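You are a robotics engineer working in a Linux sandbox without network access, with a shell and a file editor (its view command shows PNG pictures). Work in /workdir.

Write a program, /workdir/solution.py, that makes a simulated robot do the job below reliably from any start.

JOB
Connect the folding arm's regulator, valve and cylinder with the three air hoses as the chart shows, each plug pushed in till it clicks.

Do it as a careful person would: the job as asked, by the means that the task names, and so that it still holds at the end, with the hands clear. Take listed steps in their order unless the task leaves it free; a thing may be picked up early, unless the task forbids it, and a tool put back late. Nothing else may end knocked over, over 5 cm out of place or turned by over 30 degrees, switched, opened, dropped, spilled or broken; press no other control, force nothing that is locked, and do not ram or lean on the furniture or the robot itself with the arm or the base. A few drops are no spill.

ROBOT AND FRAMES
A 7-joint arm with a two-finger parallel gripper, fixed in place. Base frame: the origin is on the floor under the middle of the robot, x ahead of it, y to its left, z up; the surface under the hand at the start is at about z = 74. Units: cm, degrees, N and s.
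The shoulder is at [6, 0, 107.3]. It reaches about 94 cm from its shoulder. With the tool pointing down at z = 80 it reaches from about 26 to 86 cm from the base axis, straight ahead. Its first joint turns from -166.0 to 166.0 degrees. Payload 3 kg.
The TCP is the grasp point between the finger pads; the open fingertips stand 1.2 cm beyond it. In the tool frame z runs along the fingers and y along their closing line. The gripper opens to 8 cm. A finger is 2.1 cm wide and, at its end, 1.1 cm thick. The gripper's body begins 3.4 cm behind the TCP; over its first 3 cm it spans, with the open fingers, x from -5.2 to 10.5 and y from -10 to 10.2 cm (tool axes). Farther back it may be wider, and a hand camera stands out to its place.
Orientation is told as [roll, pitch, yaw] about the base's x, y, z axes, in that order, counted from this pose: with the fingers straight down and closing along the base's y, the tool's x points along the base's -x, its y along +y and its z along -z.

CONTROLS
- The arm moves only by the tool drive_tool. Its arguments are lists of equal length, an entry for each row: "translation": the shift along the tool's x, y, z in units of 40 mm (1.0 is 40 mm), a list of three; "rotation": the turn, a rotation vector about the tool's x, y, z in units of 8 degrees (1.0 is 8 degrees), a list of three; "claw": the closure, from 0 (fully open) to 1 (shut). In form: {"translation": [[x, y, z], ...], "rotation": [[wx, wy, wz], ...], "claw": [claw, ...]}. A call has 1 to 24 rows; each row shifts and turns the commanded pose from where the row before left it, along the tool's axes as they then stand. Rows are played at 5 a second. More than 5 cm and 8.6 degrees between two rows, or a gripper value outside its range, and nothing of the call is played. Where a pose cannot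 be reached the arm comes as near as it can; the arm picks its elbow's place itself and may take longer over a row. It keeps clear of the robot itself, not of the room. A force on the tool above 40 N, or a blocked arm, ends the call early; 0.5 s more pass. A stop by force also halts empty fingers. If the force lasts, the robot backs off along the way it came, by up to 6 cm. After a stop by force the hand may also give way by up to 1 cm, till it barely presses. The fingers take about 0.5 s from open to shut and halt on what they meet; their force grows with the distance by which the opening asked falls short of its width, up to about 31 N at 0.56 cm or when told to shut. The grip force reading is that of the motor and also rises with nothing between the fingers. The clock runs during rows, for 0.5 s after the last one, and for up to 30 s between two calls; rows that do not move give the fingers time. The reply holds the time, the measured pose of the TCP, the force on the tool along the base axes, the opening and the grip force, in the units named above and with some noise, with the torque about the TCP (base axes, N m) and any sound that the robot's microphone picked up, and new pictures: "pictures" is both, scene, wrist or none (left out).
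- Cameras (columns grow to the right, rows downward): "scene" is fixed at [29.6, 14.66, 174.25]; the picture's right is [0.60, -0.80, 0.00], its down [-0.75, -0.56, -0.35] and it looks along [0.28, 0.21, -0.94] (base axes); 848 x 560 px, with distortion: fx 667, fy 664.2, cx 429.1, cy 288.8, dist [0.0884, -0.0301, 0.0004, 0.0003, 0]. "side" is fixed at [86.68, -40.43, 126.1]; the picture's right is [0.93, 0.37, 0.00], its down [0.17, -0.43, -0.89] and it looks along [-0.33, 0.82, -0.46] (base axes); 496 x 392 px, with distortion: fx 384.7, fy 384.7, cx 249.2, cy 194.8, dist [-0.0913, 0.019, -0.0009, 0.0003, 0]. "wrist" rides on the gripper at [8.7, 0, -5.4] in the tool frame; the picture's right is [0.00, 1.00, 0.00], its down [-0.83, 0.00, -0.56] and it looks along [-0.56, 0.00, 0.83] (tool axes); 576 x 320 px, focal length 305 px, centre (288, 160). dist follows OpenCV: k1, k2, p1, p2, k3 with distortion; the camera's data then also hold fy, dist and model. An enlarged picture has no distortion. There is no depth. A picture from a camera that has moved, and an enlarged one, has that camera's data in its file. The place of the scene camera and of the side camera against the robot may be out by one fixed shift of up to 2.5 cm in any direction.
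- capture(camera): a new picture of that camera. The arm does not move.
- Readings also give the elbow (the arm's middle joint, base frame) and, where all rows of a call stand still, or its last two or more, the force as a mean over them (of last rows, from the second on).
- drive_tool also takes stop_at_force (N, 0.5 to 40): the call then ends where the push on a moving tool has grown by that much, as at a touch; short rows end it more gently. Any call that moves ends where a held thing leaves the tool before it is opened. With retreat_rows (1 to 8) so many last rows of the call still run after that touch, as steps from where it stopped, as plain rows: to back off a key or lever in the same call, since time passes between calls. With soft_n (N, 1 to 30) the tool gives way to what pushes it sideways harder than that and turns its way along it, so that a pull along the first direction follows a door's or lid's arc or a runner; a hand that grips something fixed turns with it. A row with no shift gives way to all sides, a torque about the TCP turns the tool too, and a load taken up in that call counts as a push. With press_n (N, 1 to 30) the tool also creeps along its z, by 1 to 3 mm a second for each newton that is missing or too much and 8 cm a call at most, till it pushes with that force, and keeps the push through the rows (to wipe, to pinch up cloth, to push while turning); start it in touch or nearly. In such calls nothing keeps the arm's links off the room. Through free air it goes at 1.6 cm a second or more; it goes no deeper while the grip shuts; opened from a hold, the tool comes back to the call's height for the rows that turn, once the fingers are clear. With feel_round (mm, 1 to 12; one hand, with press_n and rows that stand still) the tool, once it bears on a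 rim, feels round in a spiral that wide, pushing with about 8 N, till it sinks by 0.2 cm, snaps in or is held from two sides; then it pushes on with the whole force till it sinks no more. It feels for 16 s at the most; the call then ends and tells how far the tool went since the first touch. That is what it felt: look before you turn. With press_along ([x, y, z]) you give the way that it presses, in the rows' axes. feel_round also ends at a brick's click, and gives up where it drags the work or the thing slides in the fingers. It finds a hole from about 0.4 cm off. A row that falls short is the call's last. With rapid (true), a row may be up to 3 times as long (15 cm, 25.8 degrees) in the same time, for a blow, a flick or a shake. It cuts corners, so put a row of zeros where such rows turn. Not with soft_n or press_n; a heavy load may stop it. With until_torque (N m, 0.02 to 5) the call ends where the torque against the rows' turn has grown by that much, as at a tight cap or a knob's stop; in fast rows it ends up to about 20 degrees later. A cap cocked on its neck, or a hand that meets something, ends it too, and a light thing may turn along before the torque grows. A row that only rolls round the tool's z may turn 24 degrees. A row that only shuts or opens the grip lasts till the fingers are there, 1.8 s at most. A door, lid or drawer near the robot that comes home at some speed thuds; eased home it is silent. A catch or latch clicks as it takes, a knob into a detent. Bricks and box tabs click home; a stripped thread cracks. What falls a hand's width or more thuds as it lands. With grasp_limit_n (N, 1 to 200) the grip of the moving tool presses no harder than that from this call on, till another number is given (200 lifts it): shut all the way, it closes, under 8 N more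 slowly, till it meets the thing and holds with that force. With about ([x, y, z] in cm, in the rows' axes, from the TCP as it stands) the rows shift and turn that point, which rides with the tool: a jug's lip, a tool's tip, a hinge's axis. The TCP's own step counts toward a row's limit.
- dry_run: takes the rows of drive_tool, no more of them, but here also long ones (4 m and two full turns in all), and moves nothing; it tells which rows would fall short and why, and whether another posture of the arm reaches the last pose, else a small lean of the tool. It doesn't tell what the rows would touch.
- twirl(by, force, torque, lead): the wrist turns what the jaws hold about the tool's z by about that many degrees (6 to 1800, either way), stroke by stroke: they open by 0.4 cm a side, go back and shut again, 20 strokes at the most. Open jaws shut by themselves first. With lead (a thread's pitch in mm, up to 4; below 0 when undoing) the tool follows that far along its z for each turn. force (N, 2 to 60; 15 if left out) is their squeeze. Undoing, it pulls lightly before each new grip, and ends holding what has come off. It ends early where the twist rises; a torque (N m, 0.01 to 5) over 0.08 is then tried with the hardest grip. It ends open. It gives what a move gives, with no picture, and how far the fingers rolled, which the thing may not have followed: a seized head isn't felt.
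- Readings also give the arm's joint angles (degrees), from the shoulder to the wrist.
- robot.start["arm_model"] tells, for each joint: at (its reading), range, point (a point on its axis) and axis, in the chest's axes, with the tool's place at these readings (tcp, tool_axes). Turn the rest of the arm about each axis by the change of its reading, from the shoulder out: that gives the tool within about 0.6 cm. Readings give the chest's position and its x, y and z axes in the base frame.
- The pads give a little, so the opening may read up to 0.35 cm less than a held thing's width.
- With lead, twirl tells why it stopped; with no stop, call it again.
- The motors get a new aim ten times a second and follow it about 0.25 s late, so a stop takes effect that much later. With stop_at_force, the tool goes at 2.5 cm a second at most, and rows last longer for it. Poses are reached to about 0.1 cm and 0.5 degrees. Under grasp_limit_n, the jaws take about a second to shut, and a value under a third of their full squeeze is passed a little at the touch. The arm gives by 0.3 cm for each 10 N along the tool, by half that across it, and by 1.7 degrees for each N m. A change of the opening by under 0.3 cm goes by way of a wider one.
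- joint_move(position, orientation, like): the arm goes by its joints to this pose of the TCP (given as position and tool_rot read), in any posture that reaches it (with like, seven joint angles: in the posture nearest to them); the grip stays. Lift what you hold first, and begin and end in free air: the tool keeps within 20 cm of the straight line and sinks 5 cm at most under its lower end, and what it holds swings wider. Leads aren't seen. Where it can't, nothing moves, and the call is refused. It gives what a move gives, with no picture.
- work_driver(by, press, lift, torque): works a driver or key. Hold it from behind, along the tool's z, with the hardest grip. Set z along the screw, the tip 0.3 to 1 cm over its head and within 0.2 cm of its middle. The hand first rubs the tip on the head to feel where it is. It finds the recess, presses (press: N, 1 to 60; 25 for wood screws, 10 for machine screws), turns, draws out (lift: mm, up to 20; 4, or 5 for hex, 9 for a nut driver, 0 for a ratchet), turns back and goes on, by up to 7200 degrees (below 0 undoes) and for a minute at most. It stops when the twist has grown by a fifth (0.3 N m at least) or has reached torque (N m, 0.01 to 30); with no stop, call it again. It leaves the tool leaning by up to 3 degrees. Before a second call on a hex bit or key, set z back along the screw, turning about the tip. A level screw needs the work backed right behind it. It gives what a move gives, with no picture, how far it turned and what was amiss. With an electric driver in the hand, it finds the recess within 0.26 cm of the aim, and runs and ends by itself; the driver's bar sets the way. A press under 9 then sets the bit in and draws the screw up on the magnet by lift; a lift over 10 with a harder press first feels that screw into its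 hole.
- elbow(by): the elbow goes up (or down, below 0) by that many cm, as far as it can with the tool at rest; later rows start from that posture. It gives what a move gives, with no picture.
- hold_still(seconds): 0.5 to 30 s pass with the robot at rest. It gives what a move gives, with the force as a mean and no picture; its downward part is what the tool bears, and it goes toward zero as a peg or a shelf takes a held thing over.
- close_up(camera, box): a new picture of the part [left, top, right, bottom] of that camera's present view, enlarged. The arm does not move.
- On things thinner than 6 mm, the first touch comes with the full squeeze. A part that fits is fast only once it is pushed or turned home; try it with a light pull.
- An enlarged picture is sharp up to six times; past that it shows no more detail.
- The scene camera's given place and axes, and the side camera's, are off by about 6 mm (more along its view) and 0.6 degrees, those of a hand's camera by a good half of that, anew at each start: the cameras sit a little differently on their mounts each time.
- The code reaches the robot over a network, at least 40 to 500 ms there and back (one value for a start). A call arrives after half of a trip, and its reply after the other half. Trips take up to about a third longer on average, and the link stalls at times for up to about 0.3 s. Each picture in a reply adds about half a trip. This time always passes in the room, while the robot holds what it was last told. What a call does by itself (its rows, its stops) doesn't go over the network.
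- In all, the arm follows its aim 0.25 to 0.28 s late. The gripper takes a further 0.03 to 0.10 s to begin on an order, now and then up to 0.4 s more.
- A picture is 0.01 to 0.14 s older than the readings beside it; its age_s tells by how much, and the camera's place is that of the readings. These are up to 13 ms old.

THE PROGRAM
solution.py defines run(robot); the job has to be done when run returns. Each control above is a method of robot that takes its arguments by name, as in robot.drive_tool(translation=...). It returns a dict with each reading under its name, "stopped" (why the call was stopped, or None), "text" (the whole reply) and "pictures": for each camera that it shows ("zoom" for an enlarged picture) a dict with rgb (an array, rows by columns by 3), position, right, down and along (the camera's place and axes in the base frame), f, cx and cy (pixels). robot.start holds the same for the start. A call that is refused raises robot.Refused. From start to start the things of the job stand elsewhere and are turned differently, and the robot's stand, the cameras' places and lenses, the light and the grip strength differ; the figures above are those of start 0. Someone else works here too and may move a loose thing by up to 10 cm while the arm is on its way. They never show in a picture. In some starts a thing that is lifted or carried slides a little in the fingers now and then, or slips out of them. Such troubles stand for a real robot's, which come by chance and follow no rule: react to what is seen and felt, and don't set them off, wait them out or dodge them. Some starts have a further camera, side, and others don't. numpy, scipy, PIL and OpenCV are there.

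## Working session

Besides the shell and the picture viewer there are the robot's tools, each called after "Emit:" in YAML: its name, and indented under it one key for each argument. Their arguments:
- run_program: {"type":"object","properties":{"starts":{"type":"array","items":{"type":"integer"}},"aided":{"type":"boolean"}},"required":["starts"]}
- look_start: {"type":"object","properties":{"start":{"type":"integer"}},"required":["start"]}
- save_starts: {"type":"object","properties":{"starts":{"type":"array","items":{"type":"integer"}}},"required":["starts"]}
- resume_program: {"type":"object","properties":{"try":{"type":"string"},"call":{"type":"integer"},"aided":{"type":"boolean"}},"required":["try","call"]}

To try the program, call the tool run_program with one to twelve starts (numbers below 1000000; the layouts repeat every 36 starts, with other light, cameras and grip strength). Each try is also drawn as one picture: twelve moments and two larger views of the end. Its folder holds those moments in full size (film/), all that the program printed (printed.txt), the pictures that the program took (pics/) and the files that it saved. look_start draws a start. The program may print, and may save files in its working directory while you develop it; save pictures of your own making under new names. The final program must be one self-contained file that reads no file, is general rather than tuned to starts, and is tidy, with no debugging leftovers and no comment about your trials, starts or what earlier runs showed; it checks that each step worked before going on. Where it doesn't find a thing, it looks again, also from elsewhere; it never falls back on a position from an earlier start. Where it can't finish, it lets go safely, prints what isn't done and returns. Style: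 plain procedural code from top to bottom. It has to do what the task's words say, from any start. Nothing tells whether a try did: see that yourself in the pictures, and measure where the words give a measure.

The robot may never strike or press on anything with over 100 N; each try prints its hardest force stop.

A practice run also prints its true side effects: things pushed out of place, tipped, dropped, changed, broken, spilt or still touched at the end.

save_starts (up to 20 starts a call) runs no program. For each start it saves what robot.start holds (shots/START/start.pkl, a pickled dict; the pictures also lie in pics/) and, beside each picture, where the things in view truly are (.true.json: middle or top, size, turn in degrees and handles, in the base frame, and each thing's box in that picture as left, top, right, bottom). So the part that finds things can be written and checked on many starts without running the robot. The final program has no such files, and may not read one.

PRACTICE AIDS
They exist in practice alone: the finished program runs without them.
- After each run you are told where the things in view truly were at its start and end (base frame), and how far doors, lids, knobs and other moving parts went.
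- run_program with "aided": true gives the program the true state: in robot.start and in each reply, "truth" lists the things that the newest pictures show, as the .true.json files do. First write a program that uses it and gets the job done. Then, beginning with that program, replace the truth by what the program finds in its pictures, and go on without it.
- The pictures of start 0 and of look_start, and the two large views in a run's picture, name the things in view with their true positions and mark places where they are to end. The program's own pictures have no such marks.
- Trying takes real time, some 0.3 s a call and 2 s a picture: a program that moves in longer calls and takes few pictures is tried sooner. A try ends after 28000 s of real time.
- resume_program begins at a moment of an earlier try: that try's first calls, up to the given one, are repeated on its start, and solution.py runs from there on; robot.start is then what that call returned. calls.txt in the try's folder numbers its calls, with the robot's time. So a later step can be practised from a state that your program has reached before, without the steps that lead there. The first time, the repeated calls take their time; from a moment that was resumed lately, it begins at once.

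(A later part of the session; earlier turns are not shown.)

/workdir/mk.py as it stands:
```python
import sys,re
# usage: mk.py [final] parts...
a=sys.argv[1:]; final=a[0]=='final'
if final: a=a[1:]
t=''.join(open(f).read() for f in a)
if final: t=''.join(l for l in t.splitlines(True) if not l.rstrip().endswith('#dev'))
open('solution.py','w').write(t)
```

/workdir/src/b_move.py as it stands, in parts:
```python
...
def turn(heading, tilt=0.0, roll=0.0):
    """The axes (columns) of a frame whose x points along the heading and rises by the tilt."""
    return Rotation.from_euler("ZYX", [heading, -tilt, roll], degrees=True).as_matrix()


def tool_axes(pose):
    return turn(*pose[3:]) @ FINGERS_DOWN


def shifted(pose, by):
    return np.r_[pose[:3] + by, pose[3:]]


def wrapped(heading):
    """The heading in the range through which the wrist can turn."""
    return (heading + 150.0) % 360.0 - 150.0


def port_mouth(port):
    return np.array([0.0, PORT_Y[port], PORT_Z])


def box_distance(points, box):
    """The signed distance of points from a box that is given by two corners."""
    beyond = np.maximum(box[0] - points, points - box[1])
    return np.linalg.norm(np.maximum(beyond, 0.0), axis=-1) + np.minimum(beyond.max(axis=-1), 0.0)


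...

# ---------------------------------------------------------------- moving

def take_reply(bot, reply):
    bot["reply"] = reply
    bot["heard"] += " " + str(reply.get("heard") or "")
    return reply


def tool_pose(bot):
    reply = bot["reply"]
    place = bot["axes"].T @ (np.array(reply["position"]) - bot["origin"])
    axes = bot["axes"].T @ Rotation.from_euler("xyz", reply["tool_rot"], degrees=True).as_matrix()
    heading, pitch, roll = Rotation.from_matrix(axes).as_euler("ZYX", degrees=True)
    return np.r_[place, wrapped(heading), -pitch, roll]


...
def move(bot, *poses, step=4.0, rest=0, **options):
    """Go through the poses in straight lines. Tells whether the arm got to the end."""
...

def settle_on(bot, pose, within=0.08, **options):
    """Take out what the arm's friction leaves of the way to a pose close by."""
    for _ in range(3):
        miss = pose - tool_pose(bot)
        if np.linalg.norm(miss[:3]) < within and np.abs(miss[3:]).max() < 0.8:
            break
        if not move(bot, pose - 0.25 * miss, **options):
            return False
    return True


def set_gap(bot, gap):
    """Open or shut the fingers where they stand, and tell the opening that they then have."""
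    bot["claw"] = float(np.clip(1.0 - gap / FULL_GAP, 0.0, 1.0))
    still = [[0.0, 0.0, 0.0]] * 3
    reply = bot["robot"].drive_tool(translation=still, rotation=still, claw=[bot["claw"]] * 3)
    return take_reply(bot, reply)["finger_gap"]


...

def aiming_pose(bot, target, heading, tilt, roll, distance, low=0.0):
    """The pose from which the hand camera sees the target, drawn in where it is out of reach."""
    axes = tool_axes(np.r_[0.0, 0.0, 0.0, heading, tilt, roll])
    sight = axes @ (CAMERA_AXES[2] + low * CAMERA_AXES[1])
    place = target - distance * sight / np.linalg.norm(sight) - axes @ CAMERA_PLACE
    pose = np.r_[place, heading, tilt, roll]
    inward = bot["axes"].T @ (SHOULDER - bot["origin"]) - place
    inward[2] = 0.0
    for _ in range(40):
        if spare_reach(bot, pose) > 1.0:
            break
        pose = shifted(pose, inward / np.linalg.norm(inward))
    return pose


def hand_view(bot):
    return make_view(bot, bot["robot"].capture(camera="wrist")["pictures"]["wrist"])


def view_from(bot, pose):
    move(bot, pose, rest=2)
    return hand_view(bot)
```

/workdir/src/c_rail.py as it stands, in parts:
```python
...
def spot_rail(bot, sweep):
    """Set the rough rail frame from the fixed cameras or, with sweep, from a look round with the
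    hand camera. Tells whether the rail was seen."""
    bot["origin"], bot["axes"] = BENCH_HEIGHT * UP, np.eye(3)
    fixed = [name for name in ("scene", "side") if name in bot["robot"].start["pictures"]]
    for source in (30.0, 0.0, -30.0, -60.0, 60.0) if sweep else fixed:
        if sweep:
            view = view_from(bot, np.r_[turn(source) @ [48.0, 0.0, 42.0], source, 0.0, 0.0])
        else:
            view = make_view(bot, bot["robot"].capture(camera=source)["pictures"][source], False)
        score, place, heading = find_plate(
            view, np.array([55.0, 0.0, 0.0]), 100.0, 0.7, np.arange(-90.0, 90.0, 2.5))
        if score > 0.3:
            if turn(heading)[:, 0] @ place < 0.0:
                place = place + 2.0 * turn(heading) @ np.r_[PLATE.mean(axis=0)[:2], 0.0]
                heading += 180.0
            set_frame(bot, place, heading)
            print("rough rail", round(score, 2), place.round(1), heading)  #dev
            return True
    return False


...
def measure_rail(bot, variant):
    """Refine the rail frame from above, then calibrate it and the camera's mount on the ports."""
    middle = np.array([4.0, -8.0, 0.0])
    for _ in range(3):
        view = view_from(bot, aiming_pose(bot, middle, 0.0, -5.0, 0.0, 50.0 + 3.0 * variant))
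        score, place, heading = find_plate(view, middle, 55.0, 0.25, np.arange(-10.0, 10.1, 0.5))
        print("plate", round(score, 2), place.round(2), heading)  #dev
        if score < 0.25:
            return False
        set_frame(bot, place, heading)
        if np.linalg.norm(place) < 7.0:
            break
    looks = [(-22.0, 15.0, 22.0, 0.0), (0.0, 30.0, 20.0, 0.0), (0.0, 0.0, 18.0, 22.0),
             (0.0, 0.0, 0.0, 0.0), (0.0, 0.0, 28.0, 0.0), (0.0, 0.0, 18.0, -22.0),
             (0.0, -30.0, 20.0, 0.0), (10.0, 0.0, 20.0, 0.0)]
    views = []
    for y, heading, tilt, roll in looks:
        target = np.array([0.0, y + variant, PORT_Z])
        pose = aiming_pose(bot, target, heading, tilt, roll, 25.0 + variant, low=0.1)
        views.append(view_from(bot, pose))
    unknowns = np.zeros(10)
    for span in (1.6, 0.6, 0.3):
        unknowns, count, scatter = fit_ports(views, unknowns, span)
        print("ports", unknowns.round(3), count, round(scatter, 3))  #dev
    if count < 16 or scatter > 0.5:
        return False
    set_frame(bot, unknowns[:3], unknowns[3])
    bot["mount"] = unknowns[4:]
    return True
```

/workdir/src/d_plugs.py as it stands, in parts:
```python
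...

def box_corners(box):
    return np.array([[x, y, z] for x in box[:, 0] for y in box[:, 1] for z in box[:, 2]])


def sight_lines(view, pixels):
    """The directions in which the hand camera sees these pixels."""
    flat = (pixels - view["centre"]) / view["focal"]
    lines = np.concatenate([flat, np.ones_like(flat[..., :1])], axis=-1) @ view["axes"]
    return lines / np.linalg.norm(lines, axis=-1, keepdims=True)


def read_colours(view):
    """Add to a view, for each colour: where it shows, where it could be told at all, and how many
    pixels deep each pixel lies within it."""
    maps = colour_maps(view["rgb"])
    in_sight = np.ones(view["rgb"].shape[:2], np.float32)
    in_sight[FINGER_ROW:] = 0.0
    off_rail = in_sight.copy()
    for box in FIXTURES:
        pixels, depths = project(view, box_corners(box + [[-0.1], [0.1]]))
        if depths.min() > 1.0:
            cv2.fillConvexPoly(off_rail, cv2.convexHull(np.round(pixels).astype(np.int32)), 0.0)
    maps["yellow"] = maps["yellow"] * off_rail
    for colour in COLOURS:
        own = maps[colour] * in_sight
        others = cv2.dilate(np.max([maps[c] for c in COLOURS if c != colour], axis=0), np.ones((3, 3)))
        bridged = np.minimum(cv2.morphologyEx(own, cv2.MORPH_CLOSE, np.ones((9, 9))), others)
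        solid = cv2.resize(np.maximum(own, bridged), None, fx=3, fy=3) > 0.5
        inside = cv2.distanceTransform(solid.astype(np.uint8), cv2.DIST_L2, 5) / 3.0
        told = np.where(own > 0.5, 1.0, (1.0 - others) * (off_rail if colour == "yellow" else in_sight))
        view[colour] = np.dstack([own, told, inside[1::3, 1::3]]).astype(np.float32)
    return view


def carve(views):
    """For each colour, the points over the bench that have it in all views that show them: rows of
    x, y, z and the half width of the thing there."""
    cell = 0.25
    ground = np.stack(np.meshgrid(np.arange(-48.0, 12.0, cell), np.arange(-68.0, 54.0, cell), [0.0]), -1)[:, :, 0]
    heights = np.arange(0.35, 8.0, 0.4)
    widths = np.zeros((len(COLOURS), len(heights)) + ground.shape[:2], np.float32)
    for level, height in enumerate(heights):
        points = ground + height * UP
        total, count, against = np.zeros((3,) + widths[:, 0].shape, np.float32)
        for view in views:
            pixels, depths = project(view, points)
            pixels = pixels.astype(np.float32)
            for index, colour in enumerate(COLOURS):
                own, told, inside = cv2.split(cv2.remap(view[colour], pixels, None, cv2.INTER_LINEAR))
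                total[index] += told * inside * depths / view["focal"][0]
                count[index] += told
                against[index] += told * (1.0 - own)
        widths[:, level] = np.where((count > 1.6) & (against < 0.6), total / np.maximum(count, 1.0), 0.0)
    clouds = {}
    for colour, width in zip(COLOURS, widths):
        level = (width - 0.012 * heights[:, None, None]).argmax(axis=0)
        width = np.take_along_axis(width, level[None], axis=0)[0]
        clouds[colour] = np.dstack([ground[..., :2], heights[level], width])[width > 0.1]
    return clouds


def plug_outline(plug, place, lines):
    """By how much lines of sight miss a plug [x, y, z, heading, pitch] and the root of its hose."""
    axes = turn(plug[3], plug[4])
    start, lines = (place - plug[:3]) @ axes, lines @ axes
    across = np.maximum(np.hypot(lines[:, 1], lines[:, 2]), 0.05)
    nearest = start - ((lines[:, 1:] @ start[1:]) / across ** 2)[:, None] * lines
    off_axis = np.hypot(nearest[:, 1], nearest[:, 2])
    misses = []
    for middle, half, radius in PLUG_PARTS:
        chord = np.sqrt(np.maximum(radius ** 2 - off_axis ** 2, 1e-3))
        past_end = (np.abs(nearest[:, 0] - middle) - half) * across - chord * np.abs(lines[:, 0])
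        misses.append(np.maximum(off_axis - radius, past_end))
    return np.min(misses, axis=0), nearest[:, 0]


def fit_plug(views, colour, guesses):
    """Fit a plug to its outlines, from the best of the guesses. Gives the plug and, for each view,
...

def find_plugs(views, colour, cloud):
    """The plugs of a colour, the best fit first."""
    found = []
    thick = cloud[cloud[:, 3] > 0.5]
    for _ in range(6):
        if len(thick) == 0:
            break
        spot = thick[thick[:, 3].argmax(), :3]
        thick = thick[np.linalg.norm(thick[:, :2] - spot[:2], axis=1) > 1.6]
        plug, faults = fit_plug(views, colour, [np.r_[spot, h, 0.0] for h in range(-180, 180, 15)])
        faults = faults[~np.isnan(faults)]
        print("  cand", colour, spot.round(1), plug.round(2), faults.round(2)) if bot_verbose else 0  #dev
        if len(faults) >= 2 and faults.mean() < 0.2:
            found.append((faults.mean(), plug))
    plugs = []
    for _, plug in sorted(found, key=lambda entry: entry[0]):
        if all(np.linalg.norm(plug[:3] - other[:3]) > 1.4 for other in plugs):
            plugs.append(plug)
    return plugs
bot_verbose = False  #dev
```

```bash
cd /workdir && cat > src/a_head.py <<'E'
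"""Connect the regulator, the valve and the cylinder with the three air hoses.

The hand camera finds the rail and is calibrated on its six ports. From then on all is told in the
rail's frame: the origin is on the bench under the mouth of port B, x points into the ports, y to
the left and z up. A pose is [x, y, z, heading, tilt, roll] in cm and degrees; with a positive tilt
the fingers point forward and the camera hangs low behind them. A plug is [x, y, z, heading, pitch].

Each round looks the bench over and then does one thing: it pushes a plug into its port, or it draws
a plug that the fingers can't get at into the open.
"""
import cv2
import numpy as np
from scipy.optimize import least_squares
from scipy.spatial.transform import Rotation

# The chart: each hose with its left and its right port.
CHART = {"blue": ("OUT", "P"), "yellow": ("B", "UP"), "red": ("A", "DOWN")}
COLOURS = tuple(CHART)
ORDER = ("P", "OUT", "B", "UP", "A", "DOWN")

# The rail and what stands on it. Boxes are given by two corners.
BENCH_HEIGHT = 74.0
PORT_Y = {"OUT": 16.5, "P": 4.5, "B": 0.0, "A": -4.5, "DOWN": -16.0, "UP": -29.0}
PORT_Z = 5.15
PLATE = np.array([[0.4, -41.5, 0.0], [9.4, 24.5, 0.8]])
FIXTURES = np.array([
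    PLATE,
    [[1.0, 14.2, 0.8], [5.6, 18.8, 13.1]],     # regulator
    [[0.3, 14.5, 8.5], [1.0, 18.5, 12.5]],     # its gauge
    [[1.6, 14.8, 13.1], [5.0, 18.2, 16.6]],    # its knob
    [[2.5, 18.8, 4.3], [4.1, 21.6, 6.0]],      # its inlet
    [[1.0, -7.0, 0.8], [5.6, 7.0, 8.4]],       # valve
    [[1.6, -7.8, 8.4], [5.0, 5.0, 11.4]],      # its solenoid
    [[1.0, -41.0, 0.8], [5.8, -14.0, 8.4]],    # cylinder
    [[10.0, -45.0, 0.0], [40.0, 28.0, 27.0]],  # where the chart stands
] + [[[0.0, y - 1.0, PORT_Z - 1.0], [1.0, y + 1.0, PORT_Z + 1.1]] for y in PORT_Y.values()])

# The tilts at which the hand clears what stands over each port, the best first.
PORT_TILTS = {"OUT": (30,), "P": (22, 16, 30), "B": (22, 16, 30), "A": (22, 16, 30),
              "DOWN": (20, 12, 6, 30), "UP": (20, 12, 6, 30)}

# A plug, measured from the middle of its hexagon along its axis.
HEX_HALF, HEX_FLAT, TIP, HOSE_RADIUS = 1.35, 0.74, 2.75, 0.33
PLUG_PARTS = ((0.0, 1.35, 0.8), (-1.8, 0.5, 0.42), (-2.8, 0.6, 0.33))    # middle, half length, radius
GRIP_BACK = 0.55

# The arm in the base frame, and the hand in the tool frame.
SHOULDER = np.array([6.0, 0.0, 107.3])
FINGERS_DOWN = np.diag([-1.0, 1.0, -1.0])
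CAMERA_PLACE = np.array([8.7, 0.0, -5.35])
CAMERA_AXES = np.array([[0.0, 1.0, 0.0], [-0.8275, 0.0, -0.5614], [-0.5614, 0.0, 0.8275]])
HAND_BODY = np.array([
    [[-1.9, -10.2, -4.6], [1.9, 10.2, -3.4]],
    [[-2.9, -10.2, -12.0], [2.9, 10.2, -4.6]],
    [[-5.3, -1.5, -8.4], [-2.8, 1.5, -4.7]],
    [[2.9, -1.5, -9.0], [11.2, 1.5, -6.6]],
    [[7.0, -1.4, -6.6], [9.8, 1.4, -5.1]],
    [[-6.0, -6.0, -28.0], [6.0, 6.0, -12.0]],
])
FINGER_ROW = 254    # below this row the fingers are in the hand camera's picture
FULL_GAP = 8.0
TRAVEL_Z, CARRY_Z = 24.0, 8.3
UP = np.array([0.0, 0.0, 1.0])
AHEAD = np.array([1.0, 0.0, 0.0])
E
python3 - <<'E'
s=open('src/b_move.py').read()
a=s.index('def box_distance'); b=s.index('# ---------------------------------------------------------------- moving')
s=s[:a]+'''def seat(port):
    """The plug as it sits when it is home in this port."""
    return np.r_[port_mouth(port) - HEX_HALF * AHEAD, 0.0, 0.0]


def in_frame_of(plug, points):
    return (points - plug[:3]) @ turn(plug[3], plug[4])


def box_distance(points, box):
    """The signed distance of points from a box."""
    beyond = np.maximum(box[0] - points, points - box[1])
    return np.linalg.norm(np.maximum(beyond, 0.0), axis=-1) + np.minimum(beyond.max(axis=-1), 0.0)


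def in_base(bot, pose):
    """A pose as the robot tells it: position, and roll, pitch and yaw."""
    angles = Rotation.from_matrix(bot["axes"] @ turn(*pose[3:])).as_euler("xyz", degrees=True)
    return bot["origin"] + bot["axes"] @ pose[:3], angles


def joint_guess(bot, pose):
    """Roughly the joint angles at this pose, with the elbow straight up."""
    position = in_base(bot, pose)[0] - SHOULDER
    bearing = np.degrees(np.arctan2(position[1], position[0]))
    yaw = np.degrees(np.arctan2(bot["axes"][1, 0], bot["axes"][0, 0])) + pose[3]
    return [bearing, 15.0, 0.0, 100.0, 0.0, 65.0, bearing - yaw]


def spare_reach(bot, pose):
    """By how much the arm could stretch farther at this pose."""
    along = bot["axes"] @ tool_axes(pose)[:, 2]
    to_wrist = bot["origin"] + bot["axes"] @ pose[:3] - 20.7 * along - SHOULDER
    axial = to_wrist @ along
    return 71.0 - np.hypot(axial, np.linalg.norm(to_wrist - axial * along) - 8.8)


def in_reach(bot, pose):
    return spare_reach(bot, pose) > 0.0 and -198.0 < joint_guess(bot, pose)[6] < 108.0


'''+s[b:]
s=s.replace('''def settle_on(''','''def rise(bot):
    """Take the empty hand straight up to where it can go anywhere."""
    here = tool_pose(bot)
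    if here[2] < TRAVEL_Z - 1.0:
        move(bot, drawn_in(bot, np.r_[here[:2], TRAVEL_Z, here[3:]]))


def drawn_in(bot, pose):
    """The pose, drawn in toward the robot as far as it is out of reach."""
    inward = (bot["axes"].T @ (SHOULDER - bot["origin"]) - pose[:3]) * [1.0, 1.0, 0.0]
    for _ in range(40):
        if spare_reach(bot, pose) > 1.0:
            break
        pose = shifted(pose, inward / np.linalg.norm(inward))
    return pose


def unwind(bot):
    """Put the elbow back on top where the arm has wound itself round its shoulder."""
    if abs(bot["reply"]["joint angles"][2]) > 50.0:
        here = tool_pose(bot)
        position, angles = in_base(bot, here)
        try:
            take_reply(bot, bot["robot"].joint_move(
                position=position.tolist(), orientation=angles.tolist(), like=joint_guess(bot, here)))
            print("   unwound", bot["reply"]["joint angles"], bot["reply"]["stopped"])  #dev
        except bot["robot"].Refused:
            print("   unwind refused")  #dev
            pass


def settle_on(''')
a=s.index('def aiming_pose'); b=s.index('def hand_view')
s=s[:a]+'''def aiming_pose(bot, target, heading, tilt, roll, distance, low=0.0):
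    """The pose from which the hand camera sees the target, that far below its picture's middle."""
    axes = turn(heading, tilt, roll) @ FINGERS_DOWN
    sight = axes @ (CAMERA_AXES[2] + low * CAMERA_AXES[1])
    place = target - distance * sight / np.linalg.norm(sight) - axes @ CAMERA_PLACE
    return drawn_in(bot, np.r_[place, heading, tilt, roll])


'''+s[b:]
open('src/b_move.py','w').write(s)

s=open('src/d_plugs.py').read()
a=s.index('def box_corners'); b=s.index('def sight_lines')
s=s[:a]+s[b:]
a=s.index('    off_rail = in_sight.copy()'); b=s.index('    maps["yellow"] = ')
s=s[:a]+'''    off_rail = in_sight.copy()
    lines = sight_lines(view, np.indices(in_sight.shape[::-1]).T).astype(np.float32) + 1e-9
    for low, high in (FIXTURES + [[-0.1], [0.1]] - view["place"]).astype(np.float32):
        enters, leaves = np.minimum(low / lines, high / lines), np.maximum(low / lines, high / lines)
        off_rail[np.maximum(enters.max(axis=-1), 0.0) < leaves.min(axis=-1)] = 0.0
'''+s[b:]
a=s.index('def carve'); b=s.index('def plug_outline')
s=s[:a]+'''def carve(views):
    """For each colour, the points over the bench that have it in all views that show them: rows of
    x, y, z and the half width of the thing there."""
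    xs, ys, heights = np.arange(-48.0, 12.0, 0.25), np.arange(-68.0, 54.0, 0.25), np.arange(0.35, 8.0, 0.4)
    ground = np.stack(np.meshgrid(xs, ys, [0.0]), axis=-1)[:, :, 0]
    total, count, against = np.zeros((3, len(COLOURS), len(heights)) + ground.shape[:2], np.float32)
    for view in views:
        on_ground = ((ground - view["place"]) @ view["axes"].T).astype(np.float32)
        for level, height in enumerate(heights):
            right, down, depth = cv2.split(on_ground + np.float32(height * view["axes"][:, 2]))
            size = np.maximum(depth, 0.1) / np.float32(view["focal"][0])
            u, v = right / size + np.float32(view["centre"][0]), down / size + np.float32(view["centre"][1])
            for index, colour in enumerate(COLOURS):
                own, told, inside = cv2.split(cv2.remap(view[colour], u, v, cv2.INTER_LINEAR))
                total[index, level] += told * inside * size
                count[index, level] += told
                against[index, level] += told * (1.0 - own)
    widths = np.where((count > 1.6) & (against < 0.2 * count + 0.1), total / np.maximum(count, 1.0), 0.0)
    clouds = {}
    for colour, width in zip(COLOURS, widths):
        level = (width - 0.012 * heights[:, None, None]).argmax(axis=0)
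        width = np.take_along_axis(width, level[None], axis=0)[0]
        clouds[colour] = np.dstack([ground[..., :2], heights[level], width])[width > 0.1]
    return clouds


'''+s[b:]
a=s.index('def find_plugs')
s=s[:a]+'''def find_plugs(views, colour, cloud):
    """The plugs of a colour that lie about, the best fit first."""
    found = []
    thick = cloud[cloud[:, 3] > 0.5]
    for port in PORT_Y:
        thick = thick[np.linalg.norm(thick[:, :3] - seat(port)[:3], axis=1) > 2.4]
    for _ in range(6):
        if len(thick) == 0:
            break
        spot = thick[thick[:, 3].argmax(), :3]
        thick = thick[np.linalg.norm(thick[:, :2] - spot[:2], axis=1) > 1.6]
        plug, faults = fit_plug(views, colour, [np.r_[spot, h, 0.0] for h in range(-150, 210, 15)])
        faults = faults[~np.isnan(faults)]
        note("  cand", colour, spot.round(1), plug.round(2), faults.round(2))  #dev
        if len(faults) >= 2 and faults.mean() < 0.2 and all(
                np.linalg.norm(plug[:3] - seat(port)[:3]) > 1.8 for port in PORT_Y):
            found.append((faults.mean(), plug))
    plugs = []
    for _, plug in sorted(found, key=lambda entry: entry[0]):
        if all(np.linalg.norm(plug[:3] - other[:3]) > 1.4 for other in plugs):
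            plugs.append(plug)
    return plugs


def plug_in_port(views, colour, port):
    """The plug that the views show in this port, or None."""
    plug, faults = fit_plug(views, colour, [seat(port) - [out, 0, 0, 0, 0] for out in (0.0, 0.5, 1.0)])
    faults = faults[~np.isnan(faults)]
    off = plug[:3] - seat(port)[:3]
    note("  port", port, off.round(2), plug[3:].round(1), faults.round(2))  #dev
    if len(faults) and np.median(faults) < 0.3 and np.abs(off[1:]).max() < 0.6 and -1.8 < off[0] < 0.6:
        return plug
    return None


def survey(bot, variant):
    """Look the bench over: the views, the hoses' points, the plugs in ports and those lying about.
    Each variant looks from other places."""
    rise(bot)
    back, aside, farther = ((0.0, 0.0, 0.0), (-8.0, 4.0, 8.0), (3.0, -5.0, -3.0))[variant % 3]
    looks = [(0.0, -16.0, -90.0, 0.0), (-15.0, -36.0, -15.0, -15.0), (-15.0, -16.0, 0.0, -3.0),
             (-15.0, 4.0, 0.0, -25.0), (-15.0, 26.0, 10.0, -3.0), (0.0, 14.0, 90.0, 0.0)]
    views = []
    for x, y, heading, tilt in looks:
        target = np.array([x + back * (x < 0.0), y + aside, 0.0])
        pose = aiming_pose(bot, target, heading, tilt, 0.0, 44.0 + farther, low=-0.1)
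        views.append(read_colours(view_from(bot, pose)))
        if heading == 0.0:
            unwind(bot)
    scene = {"views": views, "clouds": carve(views), "in_port": {}, "loose": {}}
    for colour, ports in CHART.items():
        for port in ports:
            plug = plug_in_port(views, colour, port)
            if plug is not None:
                scene["in_port"][port] = plug
        missing = sum(port not in scene["in_port"] for port in ports)
        scene["loose"][colour] = find_plugs(views, colour, scene["clouds"][colour])[:missing]
    keep(bot, scene)  #dev
    return scene
'''
open('src/d_plugs.py','w').write(s)
E
cat > src/e_plan.py <<'E'


# ---------------------------------------------------------------- choosing what to do

def box_points(box):
    """Points all over the faces of a box."""
    steps = [np.linspace(low, high, int((high - low) / 0.7) + 2) for low, high in box.T]
    points = np.stack(np.meshgrid(*steps), axis=-1).reshape(-1, 3)
    return points[box_distance(points, box) > -0.01]


def rigid_points(ports):
    """Points on what the hand must not touch: the rail and the plugs in these ports."""
    plugs = [np.array([[-3.7, PORT_Y[port] - 0.85, 0.0], [0.0, PORT_Y[port] + 0.85, PORT_Z + 0.85]])
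             for port in ports]
    points = np.concatenate([box_points(box) for box in list(FIXTURES) + plugs])
    return points[points[:, 0] < 16.0]


def finger_boxes(gap):
    """The fingers at this opening, with the room between them."""
    return [np.array([[-1.05, -gap / 2 - thick, top], [1.05, gap / 2 + thick, end]])
            for thick, top, end in ((1.1, -0.7, 1.2), (1.8, -2.0, -0.7), (2.6, -3.4, -2.0))]


def clearance(pose, boxes, points):
    """The least distance of points from boxes of the hand at this pose."""
    local = (points - pose[:3]) @ tool_axes(pose)
    local = local[(np.abs(local[:, :2]) < 14.0).all(axis=1)]
    return min(box_distance(local, box).min(initial=3.0) for box in boxes)


def hose_points(clouds, colour, held, length):
    """Points on the hoses and plugs around a place that is to be held, and under them down to the
    bench, without that place itself."""
    parts = []
    for other, cloud in clouds.items():
        cloud = cloud[np.linalg.norm(cloud[:, :2] - held[:2], axis=1) < 15.0]
        along, aside, above = in_frame_of(held, cloud[:, :3]).T
        if other == colour:
            cloud = cloud[~((np.abs(aside) < 1.4) & (np.abs(along) < length) & (above < 2.5))]
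        else:
            cloud = cloud[~((np.abs(aside) < 0.7) & (np.abs(along + 1.8) < 0.9) & (above < 1.0))]
        tops = cloud[:, :3] + cloud[:, 3:] * UP
        parts += [(tops - drop * UP)[tops[:, 2] > drop] for drop in np.arange(0.0, 8.0, 0.8)]
    return np.concatenate(parts)


def grip_pose(thing, tilt, back):
    """The pose for holding a plug or a hose that far behind this place, the fingertips just off
    the bench where it lies on it."""
    lean = np.radians(abs(tilt))
    tips = 1.2 * np.cos(lean) + 1.05 * np.sin(lean)
    place = thing[:3] - back * turn(thing[3], thing[4])[:, 0]
    return np.r_[place[:2], tips + 0.2 + max(place[2] - HEX_FLAT, 0.0), wrapped(thing[3]), tilt, 0.0]


def grip_room(bot, pose, gap, rigid, soft):
    """How much room the hand has to come down to this pose; below 0 it has too little."""
    fingers = finger_boxes(gap)
    if not (in_reach(bot, pose) and in_reach(bot, shifted(pose, 7.0 * UP))):
        return -9.0
    if clearance(pose, fingers + list(HAND_BODY), rigid) < 0.25 or pose[4] > 32.0 + 4.0 * (pose[2] - 1.8):
        return -9.0
    return min(clearance(pose, fingers[:1], soft) - 0.1,
               clearance(pose, fingers[1:] + list(HAND_BODY), soft) + 0.9, 0.6)


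def best_grip(bot, plug, port, rigid, soft):
    """The room, the tilt against the plug, and the opening of the best grip for this port."""
    grips = []
    for rank, tilt in enumerate(PORT_TILTS[port]):
        for gap in (3.2, 2.4):
            room = grip_room(bot, grip_pose(plug, tilt + plug[4], GRIP_BACK), gap, rigid, soft)
            grips.append((room - 0.1 * rank + 0.3 * gap + (room > 0.0), room, tilt, gap))
    return max(grips)[1:]


def level(plug):
    """The plug, laid flat where it lies on the bench as far as the pictures can tell."""
    return np.r_[plug[:2], HEX_FLAT, plug[3], 0.0] if plug[2] < 0.84 and abs(plug[4]) < 9.0 else plug


def open_jobs(bot, scene):
    """The plugs that lie about, each with the port that it goes to and its best grip."""
    jobs = []
    for colour, ports in CHART.items():
        ports = [port for port in ports if port not in scene["in_port"]]
        plugs = sorted(scene["loose"][colour], key=lambda plug: -plug[1])
        if len(plugs) == 1:
            ports = sorted(ports, key=lambda port: abs(PORT_Y[port] - plugs[0][1]))
        for plug, port in zip(map(level, plugs), ports):
            soft = hose_points(scene["clouds"], colour, plug, 5.0)
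            room, tilt, gap = best_grip(bot, plug, port, scene["rigid"], soft)
            jobs.append({"colour": colour, "plug": plug, "port": port, "room": room, "tilt": tilt, "gap": gap})
    return jobs


def along_hose(plug, cloud):
    """Places on a plug's hose, from the plug on, each with the heading toward the plug."""
    way = -turn(plug[3])[:2, 0]
    point, places = plug[:2] + 2.6 * way, []
    for _ in range(16):
        point = point + 1.2 * way
        near = cloud[(np.linalg.norm(cloud[:, :2] - point, axis=1) < 0.9) & (cloud[:, 3] < 0.5)]
        if len(near) >= 4:
            pull = near[:, :2].mean(axis=0) - point
            pull = pull - (pull @ way) * way
            point, way = point + pull, (way + 0.7 * pull) / np.linalg.norm(way + 0.7 * pull)
            places.append(np.r_[point, np.median(near[:, 2]), np.degrees(np.arctan2(-way[1], -way[0])), 0.0])
    return places


def plan_drag(bot, scene, job, least):
    """Where to hold a plug or its hose, and where to take that place, at least so far, for the plug
    to lie in the open. Gives the two poses, the opening and the width of what is held, or None."""
    plug, colour, rigid = job["plug"], job["colour"], scene["rigid"]
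    grips = []
    for place in [plug] + along_hose(plug, scene["clouds"][colour]):
        gap, width, length = (2.4, 1.5, 5.0) if place is plug else (1.6, 0.5, 3.0)
        soft = hose_points(scene["clouds"], colour, place, length)
        distance = np.linalg.norm(place[:2] - plug[:2])
        for heading in (place[3], place[3] + 180.0):
            for tilt in (5.0, 25.0, -15.0):
                pose = grip_pose(np.r_[place[:3], heading, 0.0], tilt, 0.0)
                room = grip_room(bot, pose, gap, rigid, soft)
                if room > 0.0:
                    grips.append((room - 0.08 * distance - abs(pose[3]) / 600.0, pose, gap, width))
    if not grips:
        return None
    _, pose, gap, width = max(grips, key=lambda grip: grip[0])
    others = {other: cloud for other, cloud in scene["clouds"].items() if other != colour}
    swing = -np.clip(wrapped(plug[3]), -60.0, 60.0) * (abs(wrapped(plug[3])) > 30.0)
    goals = []
    for x in (-9.0, -13.0, -17.0):
        for y in plug[1] + np.arange(-15.0, 15.1, 2.5):
            laid = np.array([x, y, HEX_FLAT, plug[3] + swing, 0.0])
            goal = np.r_[laid[:2] + (turn(swing) @ (pose[:3] - plug[:3]))[:2], pose[2], pose[3] + swing, pose[4:]]
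            way = np.linalg.norm(laid[:2] - plug[:2])
            path = [shifted(pose + (goal - pose) * part, UP) for part in np.linspace(0.0, 1.0, 7)]
            if way >= least and all(grip_room(bot, step, gap, rigid, rigid[:0]) > 0.0 for step in path):
                soft = hose_points(others, colour, laid, 0.0)
                room = min(grip_room(bot, grip_pose(laid, PORT_TILTS[job["port"]][0], GRIP_BACK), wide, rigid, soft)
                           for wide in (3.2, 6.0))
                goals.append((room - 0.02 * way - 0.01 * abs(y - PORT_Y[job["port"]]), goal))
    if not goals:
        return None
    return pose, max(goals, key=lambda entry: entry[0])[1], gap, width
E
cat > src/f_act.py <<'E'


# ---------------------------------------------------------------- handling plugs

def hover_over(bot, pose, gap):
    """Bring the open hand over a grip."""
    rise(bot)
    bot["claw"] = 1.0 - gap / FULL_GAP
    above = shifted(pose, 6.0 * UP)
    return (move(bot, drawn_in(bot, np.r_[pose[:2], TRAVEL_Z, pose[3:]]), shifted(pose, 10.0 * UP))
            and move(bot, above, rest=2, stop_at_force=5))


def take_hold(bot, pose, width):
    """Come down on a grip and shut the fingers. Tells whether they hold a thing of this width."""
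    above = shifted(pose, 1.8 * UP)
    if not (move(bot, above, step=0.5, stop_at_force=4) and settle_on(bot, above, 0.12, stop_at_force=4)):
        return False
    move(bot, pose, step=0.25, stop_at_force=4)
    note("   down", (tool_pose(bot) - pose).round(2))  #dev
    if tool_pose(bot)[2] > pose[2] + 0.3:
        return False
    gap = set_gap(bot, 0.0)
    print("   gap", gap)  #dev
    return abs(gap - width) < 0.27


def let_go(bot):
    """Open the fingers a little and take them off backward, along themselves."""
    if bot["claw"] == 1.0:
        set_gap(bot, bot["reply"]["finger_gap"] + 1.0)
    here = tool_pose(bot)
    if here[2] < CARRY_Z + 3.0:
        way = -tool_axes(here)[:, 2] if here[2] > PORT_Z - 1.0 else UP
        move(bot, shifted(here, 4.0 * way), step=1.0, stop_at_force=10)


def set_down(bot, pose):
    """Lower what the hand holds until it lies at this pose or on something, and let go of it."""
    move(bot, pose, step=0.4, stop_at_force=4)
    let_go(bot)


def holds(bot, width):
    return abs(bot["reply"]["finger_gap"] - width) < 0.27


def carry_path(bot, start, goal, rigid):
    """The poses by which the hand takes a plug up and round to a pose before a port."""
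    lift = CARRY_Z - PORT_Z
    hand = finger_boxes(1.6) + list(HAND_BODY)
    for x in (-7.0, -10.0, -13.0, -16.0):
        lifted = np.r_[start[:2], max(goal[2] + lift, start[2]), start[3:]]
        path = [np.r_[min(start[0], x), lifted[1:]], np.r_[x, goal[1], lifted[2], goal[3:]]]
        steps = [path[0] + (path[1] - path[0]) * part for part in np.linspace(0.0, 1.0, 25)]
        if all(clearance(step, hand, rigid) > 1.0 for step in steps):
            break
    return [lifted] + path + [np.r_[-6.0, goal[1:]]]


def push_home(bot, home):
    """Push the held plug into the port before it, feeling for the bore where it meets the rim.
    Tells whether it clicked."""
    bot["heard"] = ""
    move(bot, shifted(home, 0.8 * AHEAD), step=0.2, stop_at_force=18)
    print("   push", (tool_pose(bot) - home).round(2), bot["heard"].strip())  #dev
    for width in (6, 11):
        if "snap" in bot["heard"] or not holds(bot, 1.5):
            break
        short = min(tool_pose(bot)[0] - home[0], 0.0) - 0.3
        move(bot, shifted(home, short * AHEAD), step=0.3, stop_at_force=10)
        still = [[0.0, 0.0, 0.0]] * 4
        take_reply(bot, bot["robot"].drive_tool(
            translation=still, rotation=still, claw=[1.0] * 4, press_n=16, feel_round=width,
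            press_along=(tool_axes(home).T @ AHEAD).tolist()))
        print("   feel", (tool_pose(bot) - home).round(2), bot["heard"].strip(), bot["reply"]["stopped"])  #dev
    return "snap" in bot["heard"]


def connect(bot, scene, job):
    """Pick a plug up and push it into its port. Tells what went wrong, or None."""
    plug, port = job["plug"], job["port"]
    if not hover_over(bot, grip_pose(plug, job["tilt"] + plug[4], GRIP_BACK), job["gap"]):
        return "the hand did not get over the plug"
    close, faults = fit_plug(scene["views"] + [read_colours(hand_view(bot))], job["colour"], [plug])
    print("   hover", close.round(2), faults.round(2))  #dev
    if faults[-1] > 0.22 or np.linalg.norm(close[:3] - plug[:3]) > 0.6:
        return "the plug no longer lies where it was seen"
    plug = level(close)
    grip = grip_pose(plug, job["tilt"] + plug[4], GRIP_BACK)
    if not take_hold(bot, grip, 1.5):
        return "the fingers did not get hold of the plug"
    grip = tool_pose(bot)
    offset = in_frame_of(np.r_[plug[:3], grip[3], plug[4]], grip[:3]) * [1.0, 0.0, 1.0]
    home = np.r_[seat(port)[:3] + offset, 0.0, grip[4] - plug[4], 0.0]
    before = shifted(home, -1.9 * AHEAD)
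    path = carry_path(bot, grip, home, scene["rigid"])
    arrived = move(bot, *path, before, step=0.5, stop_at_force=7) and settle_on(bot, before, stop_at_force=7)
    peek(bot)  #dev
    if not holds(bot, 1.5):
        return "the plug slipped out of the fingers"
    if arrived and push_home(bot, home):
        return None
    if arrived:
        move(bot, shifted(tool_pose(bot), -2.5 * AHEAD), *path[::-1], step=0.5, stop_at_force=12)
    set_down(bot, np.r_[tool_pose(bot)[:2], grip[2], tool_pose(bot)[3:]])
    return "it did not click" if arrived else "its way was blocked"


def press_home(bot, plug, port):
    """Push on a plug that sits in its port and was not heard to click. Tells what went wrong, or None."""
    plug = np.r_[plug[0], seat(port)[1:]]
    grip = grip_pose(plug, PORT_TILTS[port][0], GRIP_BACK)
    if not (hover_over(bot, shifted(grip, -3.0 * AHEAD), 2.6)
            and move(bot, shifted(grip, 2.0 * UP), stop_at_force=5) and take_hold(bot, grip, 1.5)):
        return "the fingers did not get hold of the plug"
    bot["heard"] = ""
    move(bot, shifted(grip, 1.8 * AHEAD), step=0.2, stop_at_force=18)
    went = tool_pose(bot)[0] - grip[0]
    if "snap" in bot["heard"] or (port in bot["clicked"] and went < 0.3):
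        return None
    return "it did not click"


def drag_out(bot, scene, job, least):
    """Draw a plug into the open. Tells what went wrong, or None."""
    plan = plan_drag(bot, scene, job, least)
    if plan is None:
        return "there is no room to take hold of its hose"
    grip, goal, gap, width = plan
    print("   drag", grip.round(1), goal.round(1), gap)  #dev
    if not (hover_over(bot, grip, gap) and take_hold(bot, grip, width)):
        return "the fingers did not get hold of its hose"
    move(bot, shifted(grip, 1.2 * UP), shifted(goal, 1.2 * UP), step=0.5, stop_at_force=6)
    set_down(bot, np.r_[tool_pose(bot)[:2], grip[2], tool_pose(bot)[3:]])
    return None


# ---------------------------------------------------------------- the job

def find_rail(bot):
    """Find the rail and calibrate on it, looking again from elsewhere where that fails."""
    for variant in range(4):
        if spot_rail(bot, sweep=variant % 2 == 1) and measure_rail(bot, variant):
            return True
    return False


def connect_all(bot):
    """Work round by round until every port is seen with its plug and has clicked. Gives the ports
    that are not done."""
    misses = dict.fromkeys(PORT_Y, 0)    # failed goes since the plug was last drawn into the open
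    drags = dict.fromkeys(PORT_Y, 0)
    variant = 0
    for rounds_left in range(30, -1, -1):
        scene = survey(bot, variant)
        scene["rigid"] = rigid_points(scene["in_port"])
        bot["clicked"] &= set(scene["in_port"]) | {
            port for colour, ports in CHART.items() for port in ports if not scene["loose"][colour]}
        undone = [port for port in ORDER if port not in bot["clicked"] or port not in scene["in_port"]
                  or scene["in_port"][port][0] < -HEX_HALF - 0.4]
        if not undone or not rounds_left:
            return undone
        unsure = [port for port in undone if port in scene["in_port"] and misses[port] < 3]
        jobs = sorted(open_jobs(bot, scene), key=lambda job: (
            misses[job["port"]] + drags[job["port"]] // 2, ORDER.index(job["port"])))
        print("round", [(j["port"], j["plug"].round(1).tolist(), round(float(j["room"]), 1), j["tilt"], j["gap"]) for j in jobs])  #dev
        ready = [job for job in jobs if job["room"] > 0.0 and misses[job["port"]] < 2]
        if unsure:
            port = unsure[0]
            trouble = press_home(bot, scene["in_port"][port], port)
        elif ready:
            port = ready[0]["port"]
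            trouble = connect(bot, scene, ready[0])
        elif jobs:
            port = jobs[0]["port"]
            trouble = drag_out(bot, scene, jobs[0], 4.0 + 2.0 * (drags[port] % 4))
            drags[port], misses[port] = drags[port] + 1, 0
            print(f"{port}: " + (trouble or "its plug is drawn into the open"))
            let_go(bot)
            variant += trouble is not None
            continue
        else:
            print("Not all plugs are in sight; looking from elsewhere.")
            variant += 1
            continue
        let_go(bot)
        print(f"{port}: " + (trouble or "clicked"))
        if trouble is None:
            bot["clicked"].add(port)
        else:
            misses[port] += 1


def run(robot):
    bot = {"robot": robot, "reply": robot.start, "heard": "", "claw": 0.0, "clicked": set(),
           "origin": BENCH_HEIGHT * UP, "axes": np.eye(3), "mount": np.zeros(6)}
    if not find_rail(bot):
        print("Not done: the rail was not found, and no hose is connected.")
        return
    undone = connect_all(bot)
    print("Not done: the ports " + ", ".join(undone) if undone else "All six plugs have clicked and sit in their ports.")
E
cat > src/z_dev.py <<'E'


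import pickle, time  #dev
np.set_printoptions(suppress=True, linewidth=200)  #dev
DEV = {"n": 0}  #dev
def note(*a):  #dev
    with open("notes.txt", "a") as f: print(*a, file=f)  #dev
def keep(bot, scene):  #dev
    DEV["n"] += 1  #dev
    note("^ survey", DEV["n"], "t", bot["reply"]["time"], bot["reply"]["joint angles"])  #dev
    views = [{k: v for k, v in view.items() if k not in COLOURS} for view in scene["views"]]  #dev
    pickle.dump(dict(scene, views=views, origin=bot["origin"], axes=bot["axes"], truth=bot["reply"].get("truth")), open(f"scene{DEV['n']:02d}.pkl", "wb"))  #dev
def peek(bot):  #dev
    view = hand_view(bot)  #dev
    pickle.dump(dict(view=view, pose=tool_pose(bot), gap=bot["reply"]["finger_gap"]), open(f"held{DEV['n']:02d}.pkl", "wb"))  #dev
E
sed -i 's/print("rough rail"/note("rough rail"/; s/print("plate"/note("plate"/; s/print("ports"/note("ports"/' src/c_rail.py
cat > b.sh <<'E'
cd /workdir; python3 mk.py $1 src/a_head.py src/b_move.py src/c_rail.py src/d_plugs.py src/e_plan.py src/f_act.py $( [ -z "$1" ] && echo src/z_dev.py ); python3 -c "import solution"
E
sh b.sh; cat > t_plan.py <<'E'
from solution import *
import solution,sys
solution.note=lambda *a:None
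for s in sys.argv[1:]:
    d=pickle.load(open(f'runs/010_start{s}/data.pkl','rb'))
    t=time.time(); views=[read_colours(v) for v in d['views']]; t1=time.time(); cl=carve(views); t2=time.time()
    scene=dict(views=views,clouds=cl,in_port={},loose={c:find_plugs(views,c,cl[c])[:2] for c in COLOURS}); t3=time.time()
    ip=[plug_in_port(views,c,p) for c in CHART for p in CHART[c]]; t4=time.time()
    scene['rigid']=rigid_points([]); t5=time.time()
    jobs=open_jobs(d,scene); t6=time.time()
    print(s,ip,np.diff([t,t1,t2,t3,t4,t5,t6]).round(1),len(scene['rigid']))
    for j in jobs:
        print('  ',j)
        if j['room']<=0:
            t=time.time(); print('     ',plan_drag(d,scene,j,4),time.time()-t)
E
python3 t_plan.py 20 10 25
```

```text
20 [None, None, None, None, None, None] [2.8 1.7 3.  2.9 0.1 0.3] 13594
   {'colour': 'blue', 'plug': array([ -4.48979897,  15.33336149,   0.74      , -37.34816793,   0.        ]), 'port': 'OUT', 'room': 0.6, 'tilt': 30, 'gap': 3.2}
   {'colour': 'blue', 'plug': array([-16.59895476,  -0.596274  ,   0.74      , -37.85901282,   0.        ]), 'port': 'P', 'room': np.float64(-0.8961105402509143), 'tilt': 30, 'gap': 3.2}
      (array([-21.5579835 ,   3.15523102,   1.48694717, -33.57518623,   5.        ,   0.        ]), array([-15.2176446 ,  -0.67783121,   1.48694717,   4.28382659,   5.        ,   0.        ]), 1.6, 0.5) 1.7234647274017334
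   {'colour': 'yellow', 'plug': array([-7.06344429,  6.53265561,  0.74      ,  3.42469312,  0.        ]), 'port': 'B', 'room': 0.6, 'tilt': 22, 'gap': 3.2}
   {'colour': 'yellow', 'plug': array([ -5.58313526, -13.44913784,   0.74      ,   5.31984661,   0.        ]), 'port': 'UP', 'room': 0.6, 'tilt': 20, 'gap': 3.2}
   {'colour': 'red', 'plug': array([-14.64055232, -14.32143022,   0.74      ,  -4.42780069,   0.        ]), 'port': 'A', 'room': np.float64(-0.8766138099214092), 'tilt': 22, 'gap': 3.2}
      (array([-23.21312677, -13.59350597,   1.48694717,  -5.29897261,   5.        ,   0.        ]), array([-17.57257446,  -6.09350597,   1.48694717,  -5.29897261,   5.        ,   0.        ]), 1.6, 0.5) 1.4466514587402344
   {'colour': 'red', 'plug': array([-15.92342424, -34.20784227,   0.74      ,  -3.97526182,   0.        ]), 'port': 'DOWN', 'room': np.float64(0.2372627990500137), 'tilt': 20, 'gap': 3.2}
10 [None, None, None, None, None, None] [2.7 2.1 3.2 2.7 0.  0.2] 13594
   {'colour': 'blue', 'plug': array([  1.40180452,  30.34074035,   0.74      , -40.73066759,   0.        ]), 'port': 'OUT', 'room': np.float64(-1.7745330857470596), 'tilt': 30, 'gap': 3.2}
      (array([ -7.96459223,  36.09549702,   2.29694717, -36.51468576,   5.        ,   0.        ]), array([-19.85271909,  23.58999744,   2.29694717,   4.21598183,   5.        ,   0.        ]), 1.6, 0.5) 1.928924560546875
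   {'colour': 'blue', 'plug': array([-10.33005569,  14.22661766,   0.74      , -36.12920514,   0.        ]), 'port': 'P', 'room': np.float64(-0.2256773812481251), 'tilt': 22, 'gap': 3.2}
      (array([-10.33005569,  14.22661766,   1.48694717, -36.12920514,   5.        ,   0.        ]), array([-9.        ,  9.22661766,  1.48694717,  0.        ,  5.        ,  0.        ]), 2.4, 1.5) 1.920727252960205
   {'colour': 'yellow', 'plug': array([-17.50090849,   6.24991352,   0.74      ,  29.43873581,   0.        ]), 'port': 'B', 'room': 0.6, 'tilt': 22, 'gap': 3.2}
   {'colour': 'yellow', 'plug': array([ -7.75629622, -11.18765369,   0.74      ,  29.92539629,   0.        ]), 'port': 'UP', 'room': 0.6, 'tilt': 20, 'gap': 3.2}
   {'colour': 'red', 'plug': array([-11.04565714, -25.56415761,   0.74      ,  11.58941598,   0.        ]), 'port': 'A', 'room': 0.6, 'tilt': 22, 'gap': 3.2}
   {'colour': 'red', 'plug': array([ -7.19334264, -45.12864898,   0.74      ,  14.20313402,   0.        ]), 'port': 'DOWN', 'room': -9.0, 'tilt': 20, 'gap': 3.2}
      (array([-12.12824489, -45.98239964,   1.74131852,   7.05381347,  25.        ,   0.        ]), array([-13.93490225, -38.48239964,   1.74131852,   7.05381347,  25.        ,   0.        ]), 1.6, 0.5) 1.1631524562835693
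25 [None, None, None, None, None, None] [2.4 1.5 2.2 2.8 0.  0.2] 13594
   {'colour': 'blue', 'plug': array([ -6.08835634,  25.03942145,   0.74      , -27.48936087,   0.        ]), 'port': 'OUT', 'room': np.float64(-0.9981495988679695), 'tilt': 30, 'gap': 3.2}
      (array([-11.77590958,  27.53399033,   1.89694717, -25.21327975,   5.        ,   0.        ]), array([-14.68755325,  22.53399033,   1.89694717, -25.21327975,   5.        ,   0.        ]), 1.6, 0.5) 1.711698055267334
   {'colour': 'blue', 'plug': array([-14.53145124,   7.67174547,   0.74      , -22.56595858,   0.        ]), 'port': 'P', 'room': np.float64(0.0727524957335691), 'tilt': 22, 'gap': 2.4}
   {'colour': 'yellow', 'plug': array([-6.56705259,  6.05223069,  0.74      ,  5.74915772,  0.        ]), 'port': 'B', 'room': 0.6, 'tilt': 22, 'gap': 3.2}
   {'colour': 'yellow', 'plug': array([ -4.28982935, -13.47834686,   0.74      ,   6.85467539,   0.        ]), 'port': 'UP', 'room': 0.6, 'tilt': 20, 'gap': 3.2}
   {'colour': 'red', 'plug': array([ -8.50664329, -25.24470795,   0.74      ,   1.78133325,   0.        ]), 'port': 'A', 'room': 0.6, 'tilt': 22, 'gap': 3.2}
   {'colour': 'red', 'plug': array([ -7.80461033, -45.22399733,   0.74      ,   0.52353572,   0.        ]), 'port': 'DOWN', 'room': np.float64(-0.8832952048778356), 'tilt': 20, 'gap': 3.2}
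      (array([-12.80482938, -45.2509138 ,   1.49694717,  -0.59134865,   5.        ,   0.        ]), array([-14.00021905, -37.7509138 ,   1.49694717,  -0.59134865,   5.        ,   0.        ]), 1.6, 0.5) 1.2910456657409668
```

Emit:
run_program:
  starts: [0]
  aided: true

```text
start 0: the program ran to its end; ended at 1737 s after 751 calls; force stops 0; side effects: none; picture: runs/011_start0/film.png
truly, at the start (base frame, cm): blue air hose middle [25.8, 45.5, 74.3]; blue hose plug middle [30.0, 60.5, 74.7], turned -55.0 degrees; blue hose plug middle [41.3, 44.0, 74.7], turned -55.0 degrees; red air hose middle [69.4, 11.5, 74.4]; red hose plug middle [74.5, 26.2, 74.7], turned -59.0 degrees; red hose plug middle [84.9, 9.1, 74.7], turned -59.0 degrees; yellow air hose middle [52.8, 25.6, 74.4]; yellow hose plug middle [51.1, 41.2, 74.7], turned -34.0 degrees; yellow hose plug middle [67.7, 30.1, 74.7], turned -34.0 degrees
truly, at the end (base frame, cm): blue air hose middle [43.7, 46.6, 76.7]; blue hose plug middle [48.0, 59.3, 79.2], turned -45.0 degrees; blue hose plug middle [56.5, 50.8, 79.2], turned -45.0 degrees; red air hose middle [58.0, 32.3, 76.7]; red hose plug middle [62.8, 44.5, 79.2], turned -46.0 degrees; red hose plug middle [71.0, 36.3, 79.2], turned -44.0 degrees; yellow air hose middle [62.4, 29.7, 77.1]; yellow hose plug middle [59.6, 47.5, 79.2], turned -43.0 degrees; yellow hose plug middle [80.0, 27.1, 79.1], turned -46.0 degrees; hose chart middle [88.6, 56.8, 87.3], turned -52.0 degrees
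   0. ] 1.6
   gap 0.51
DOWN: its plug is drawn into the open
round [('DOWN', [-9.1, -22.0, 0.9, 7.2, -9.4], -0.2, 20, 3.2)]
   drag [ -9.1 -22.    1.8   7.2 -15.    0. ] [ -9.  -12.    1.8   7.2 -15.    0. ] 2.4
   stop: stopped in row 7: the force on the tool changed by as much as was asked; the commanded pose now lies on the row's line, as far along as the tool got [ -9.  -22.1   2.4   6.8 -14.6  -0.7] goal [ -9.1 -22.    1.8   7.2 -15.    0. ]
DOWN: the fingers did not get hold of its hose
round [('DOWN', [-9.1, -22.1, 0.9, 8.3, -6.9], -0.3, 20, 3.2)]
   drag [-19.8 -21.4   1.5 -32.4   5.    0. ] [-19.7 -13.9   1.5 -32.4   5.    0. ] 1.6
   gap 0.52
DOWN: its plug is drawn into the open
round [('DOWN', [-9.2, -14.7, 0.7, 22.0, 0.0], -0.4, 20, 3.2)]
   drag [-12.8 -16.1   1.6  22.4 -15.    0. ] [-20.5 -23.6   1.6  22.4 -15.    0. ] 1.6
   gap 0.49
DOWN: its plug is drawn into the open
round [('DOWN', [-16.1, -23.0, 1.2, 1.7, 8.8], -0.9, 20, 3.2)]
   drag [-21.1 -22.9   1.5  -7.    5.    0. ] [-18.  -15.4   1.5  -7.    5.    0. ] 1.6
   gap 0.51
DOWN: its plug is drawn into the open
round [('DOWN', [-12.9, -15.6, 0.7, 8.1, 0.0], -0.5, 20, 3.2)]
   drag [-20.3 -16.2   1.5  -3.3   5.    0. ] [-24.4 -26.2   1.5  -3.3   5.    0. ] 1.6
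   gap 0.52
DOWN: its plug is drawn into the open
round [('DOWN', [-11.1, -22.2, 1.0, 15.7, -10.0], -0.6, 20, 3.2)]
   drag [-19.5 -23.8   1.9  -6.1   5.    0. ] [-17.4 -18.8   1.9  -6.1   5.    0. ] 1.6
   gap 0.47
DOWN: its plug is drawn into the open
round [('DOWN', [-9.1, -17.5, 0.9, 19.1, -5.1], -0.5, 20, 3.2)]
   drag [-12.7 -18.9   1.5  22.1   5.    0. ] [-12.6 -11.4   1.5  22.1   5.    0. ] 1.6
   gap 0.55
DOWN: its plug is drawn into the open
round [('DOWN', [-10.0, -9.6, 0.7, 42.9, 0.0], 0.6, 20, 3.2)]
   hover [-9.94 -9.53  0.82 42.34 -7.86] [0.12 0.06 0.12 0.07 0.08  nan 0.08]
   gap 1.56
   stop: stopped in row 12: the force on the tool changed by as much as was asked; the commanded pose now lies on the row's line, as far along as the tool got [ -2.4 -16.    6.2  -0.   20.3   0.3] goal [ -1.2 -16.    6.1   0.   20.3   0. ]
   push [-0.31  0.01  0.1  -0.01 -0.    0.3 ] 
   feel [-0.08  0.02  0.08 -0.11 -0.3   0.4 ] snap stopped in row 4: it sank and bears again, or is held from two sides; the commanded pose is now the measured one
DOWN: clicked
   unwound [21.8, -28.3, -0.7, 135.2, -1.7, 75.5, -23.7] None
round []
Not all plugs are in sight; looking from elsewhere.
All six plugs have clicked and sit in their ports.
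```

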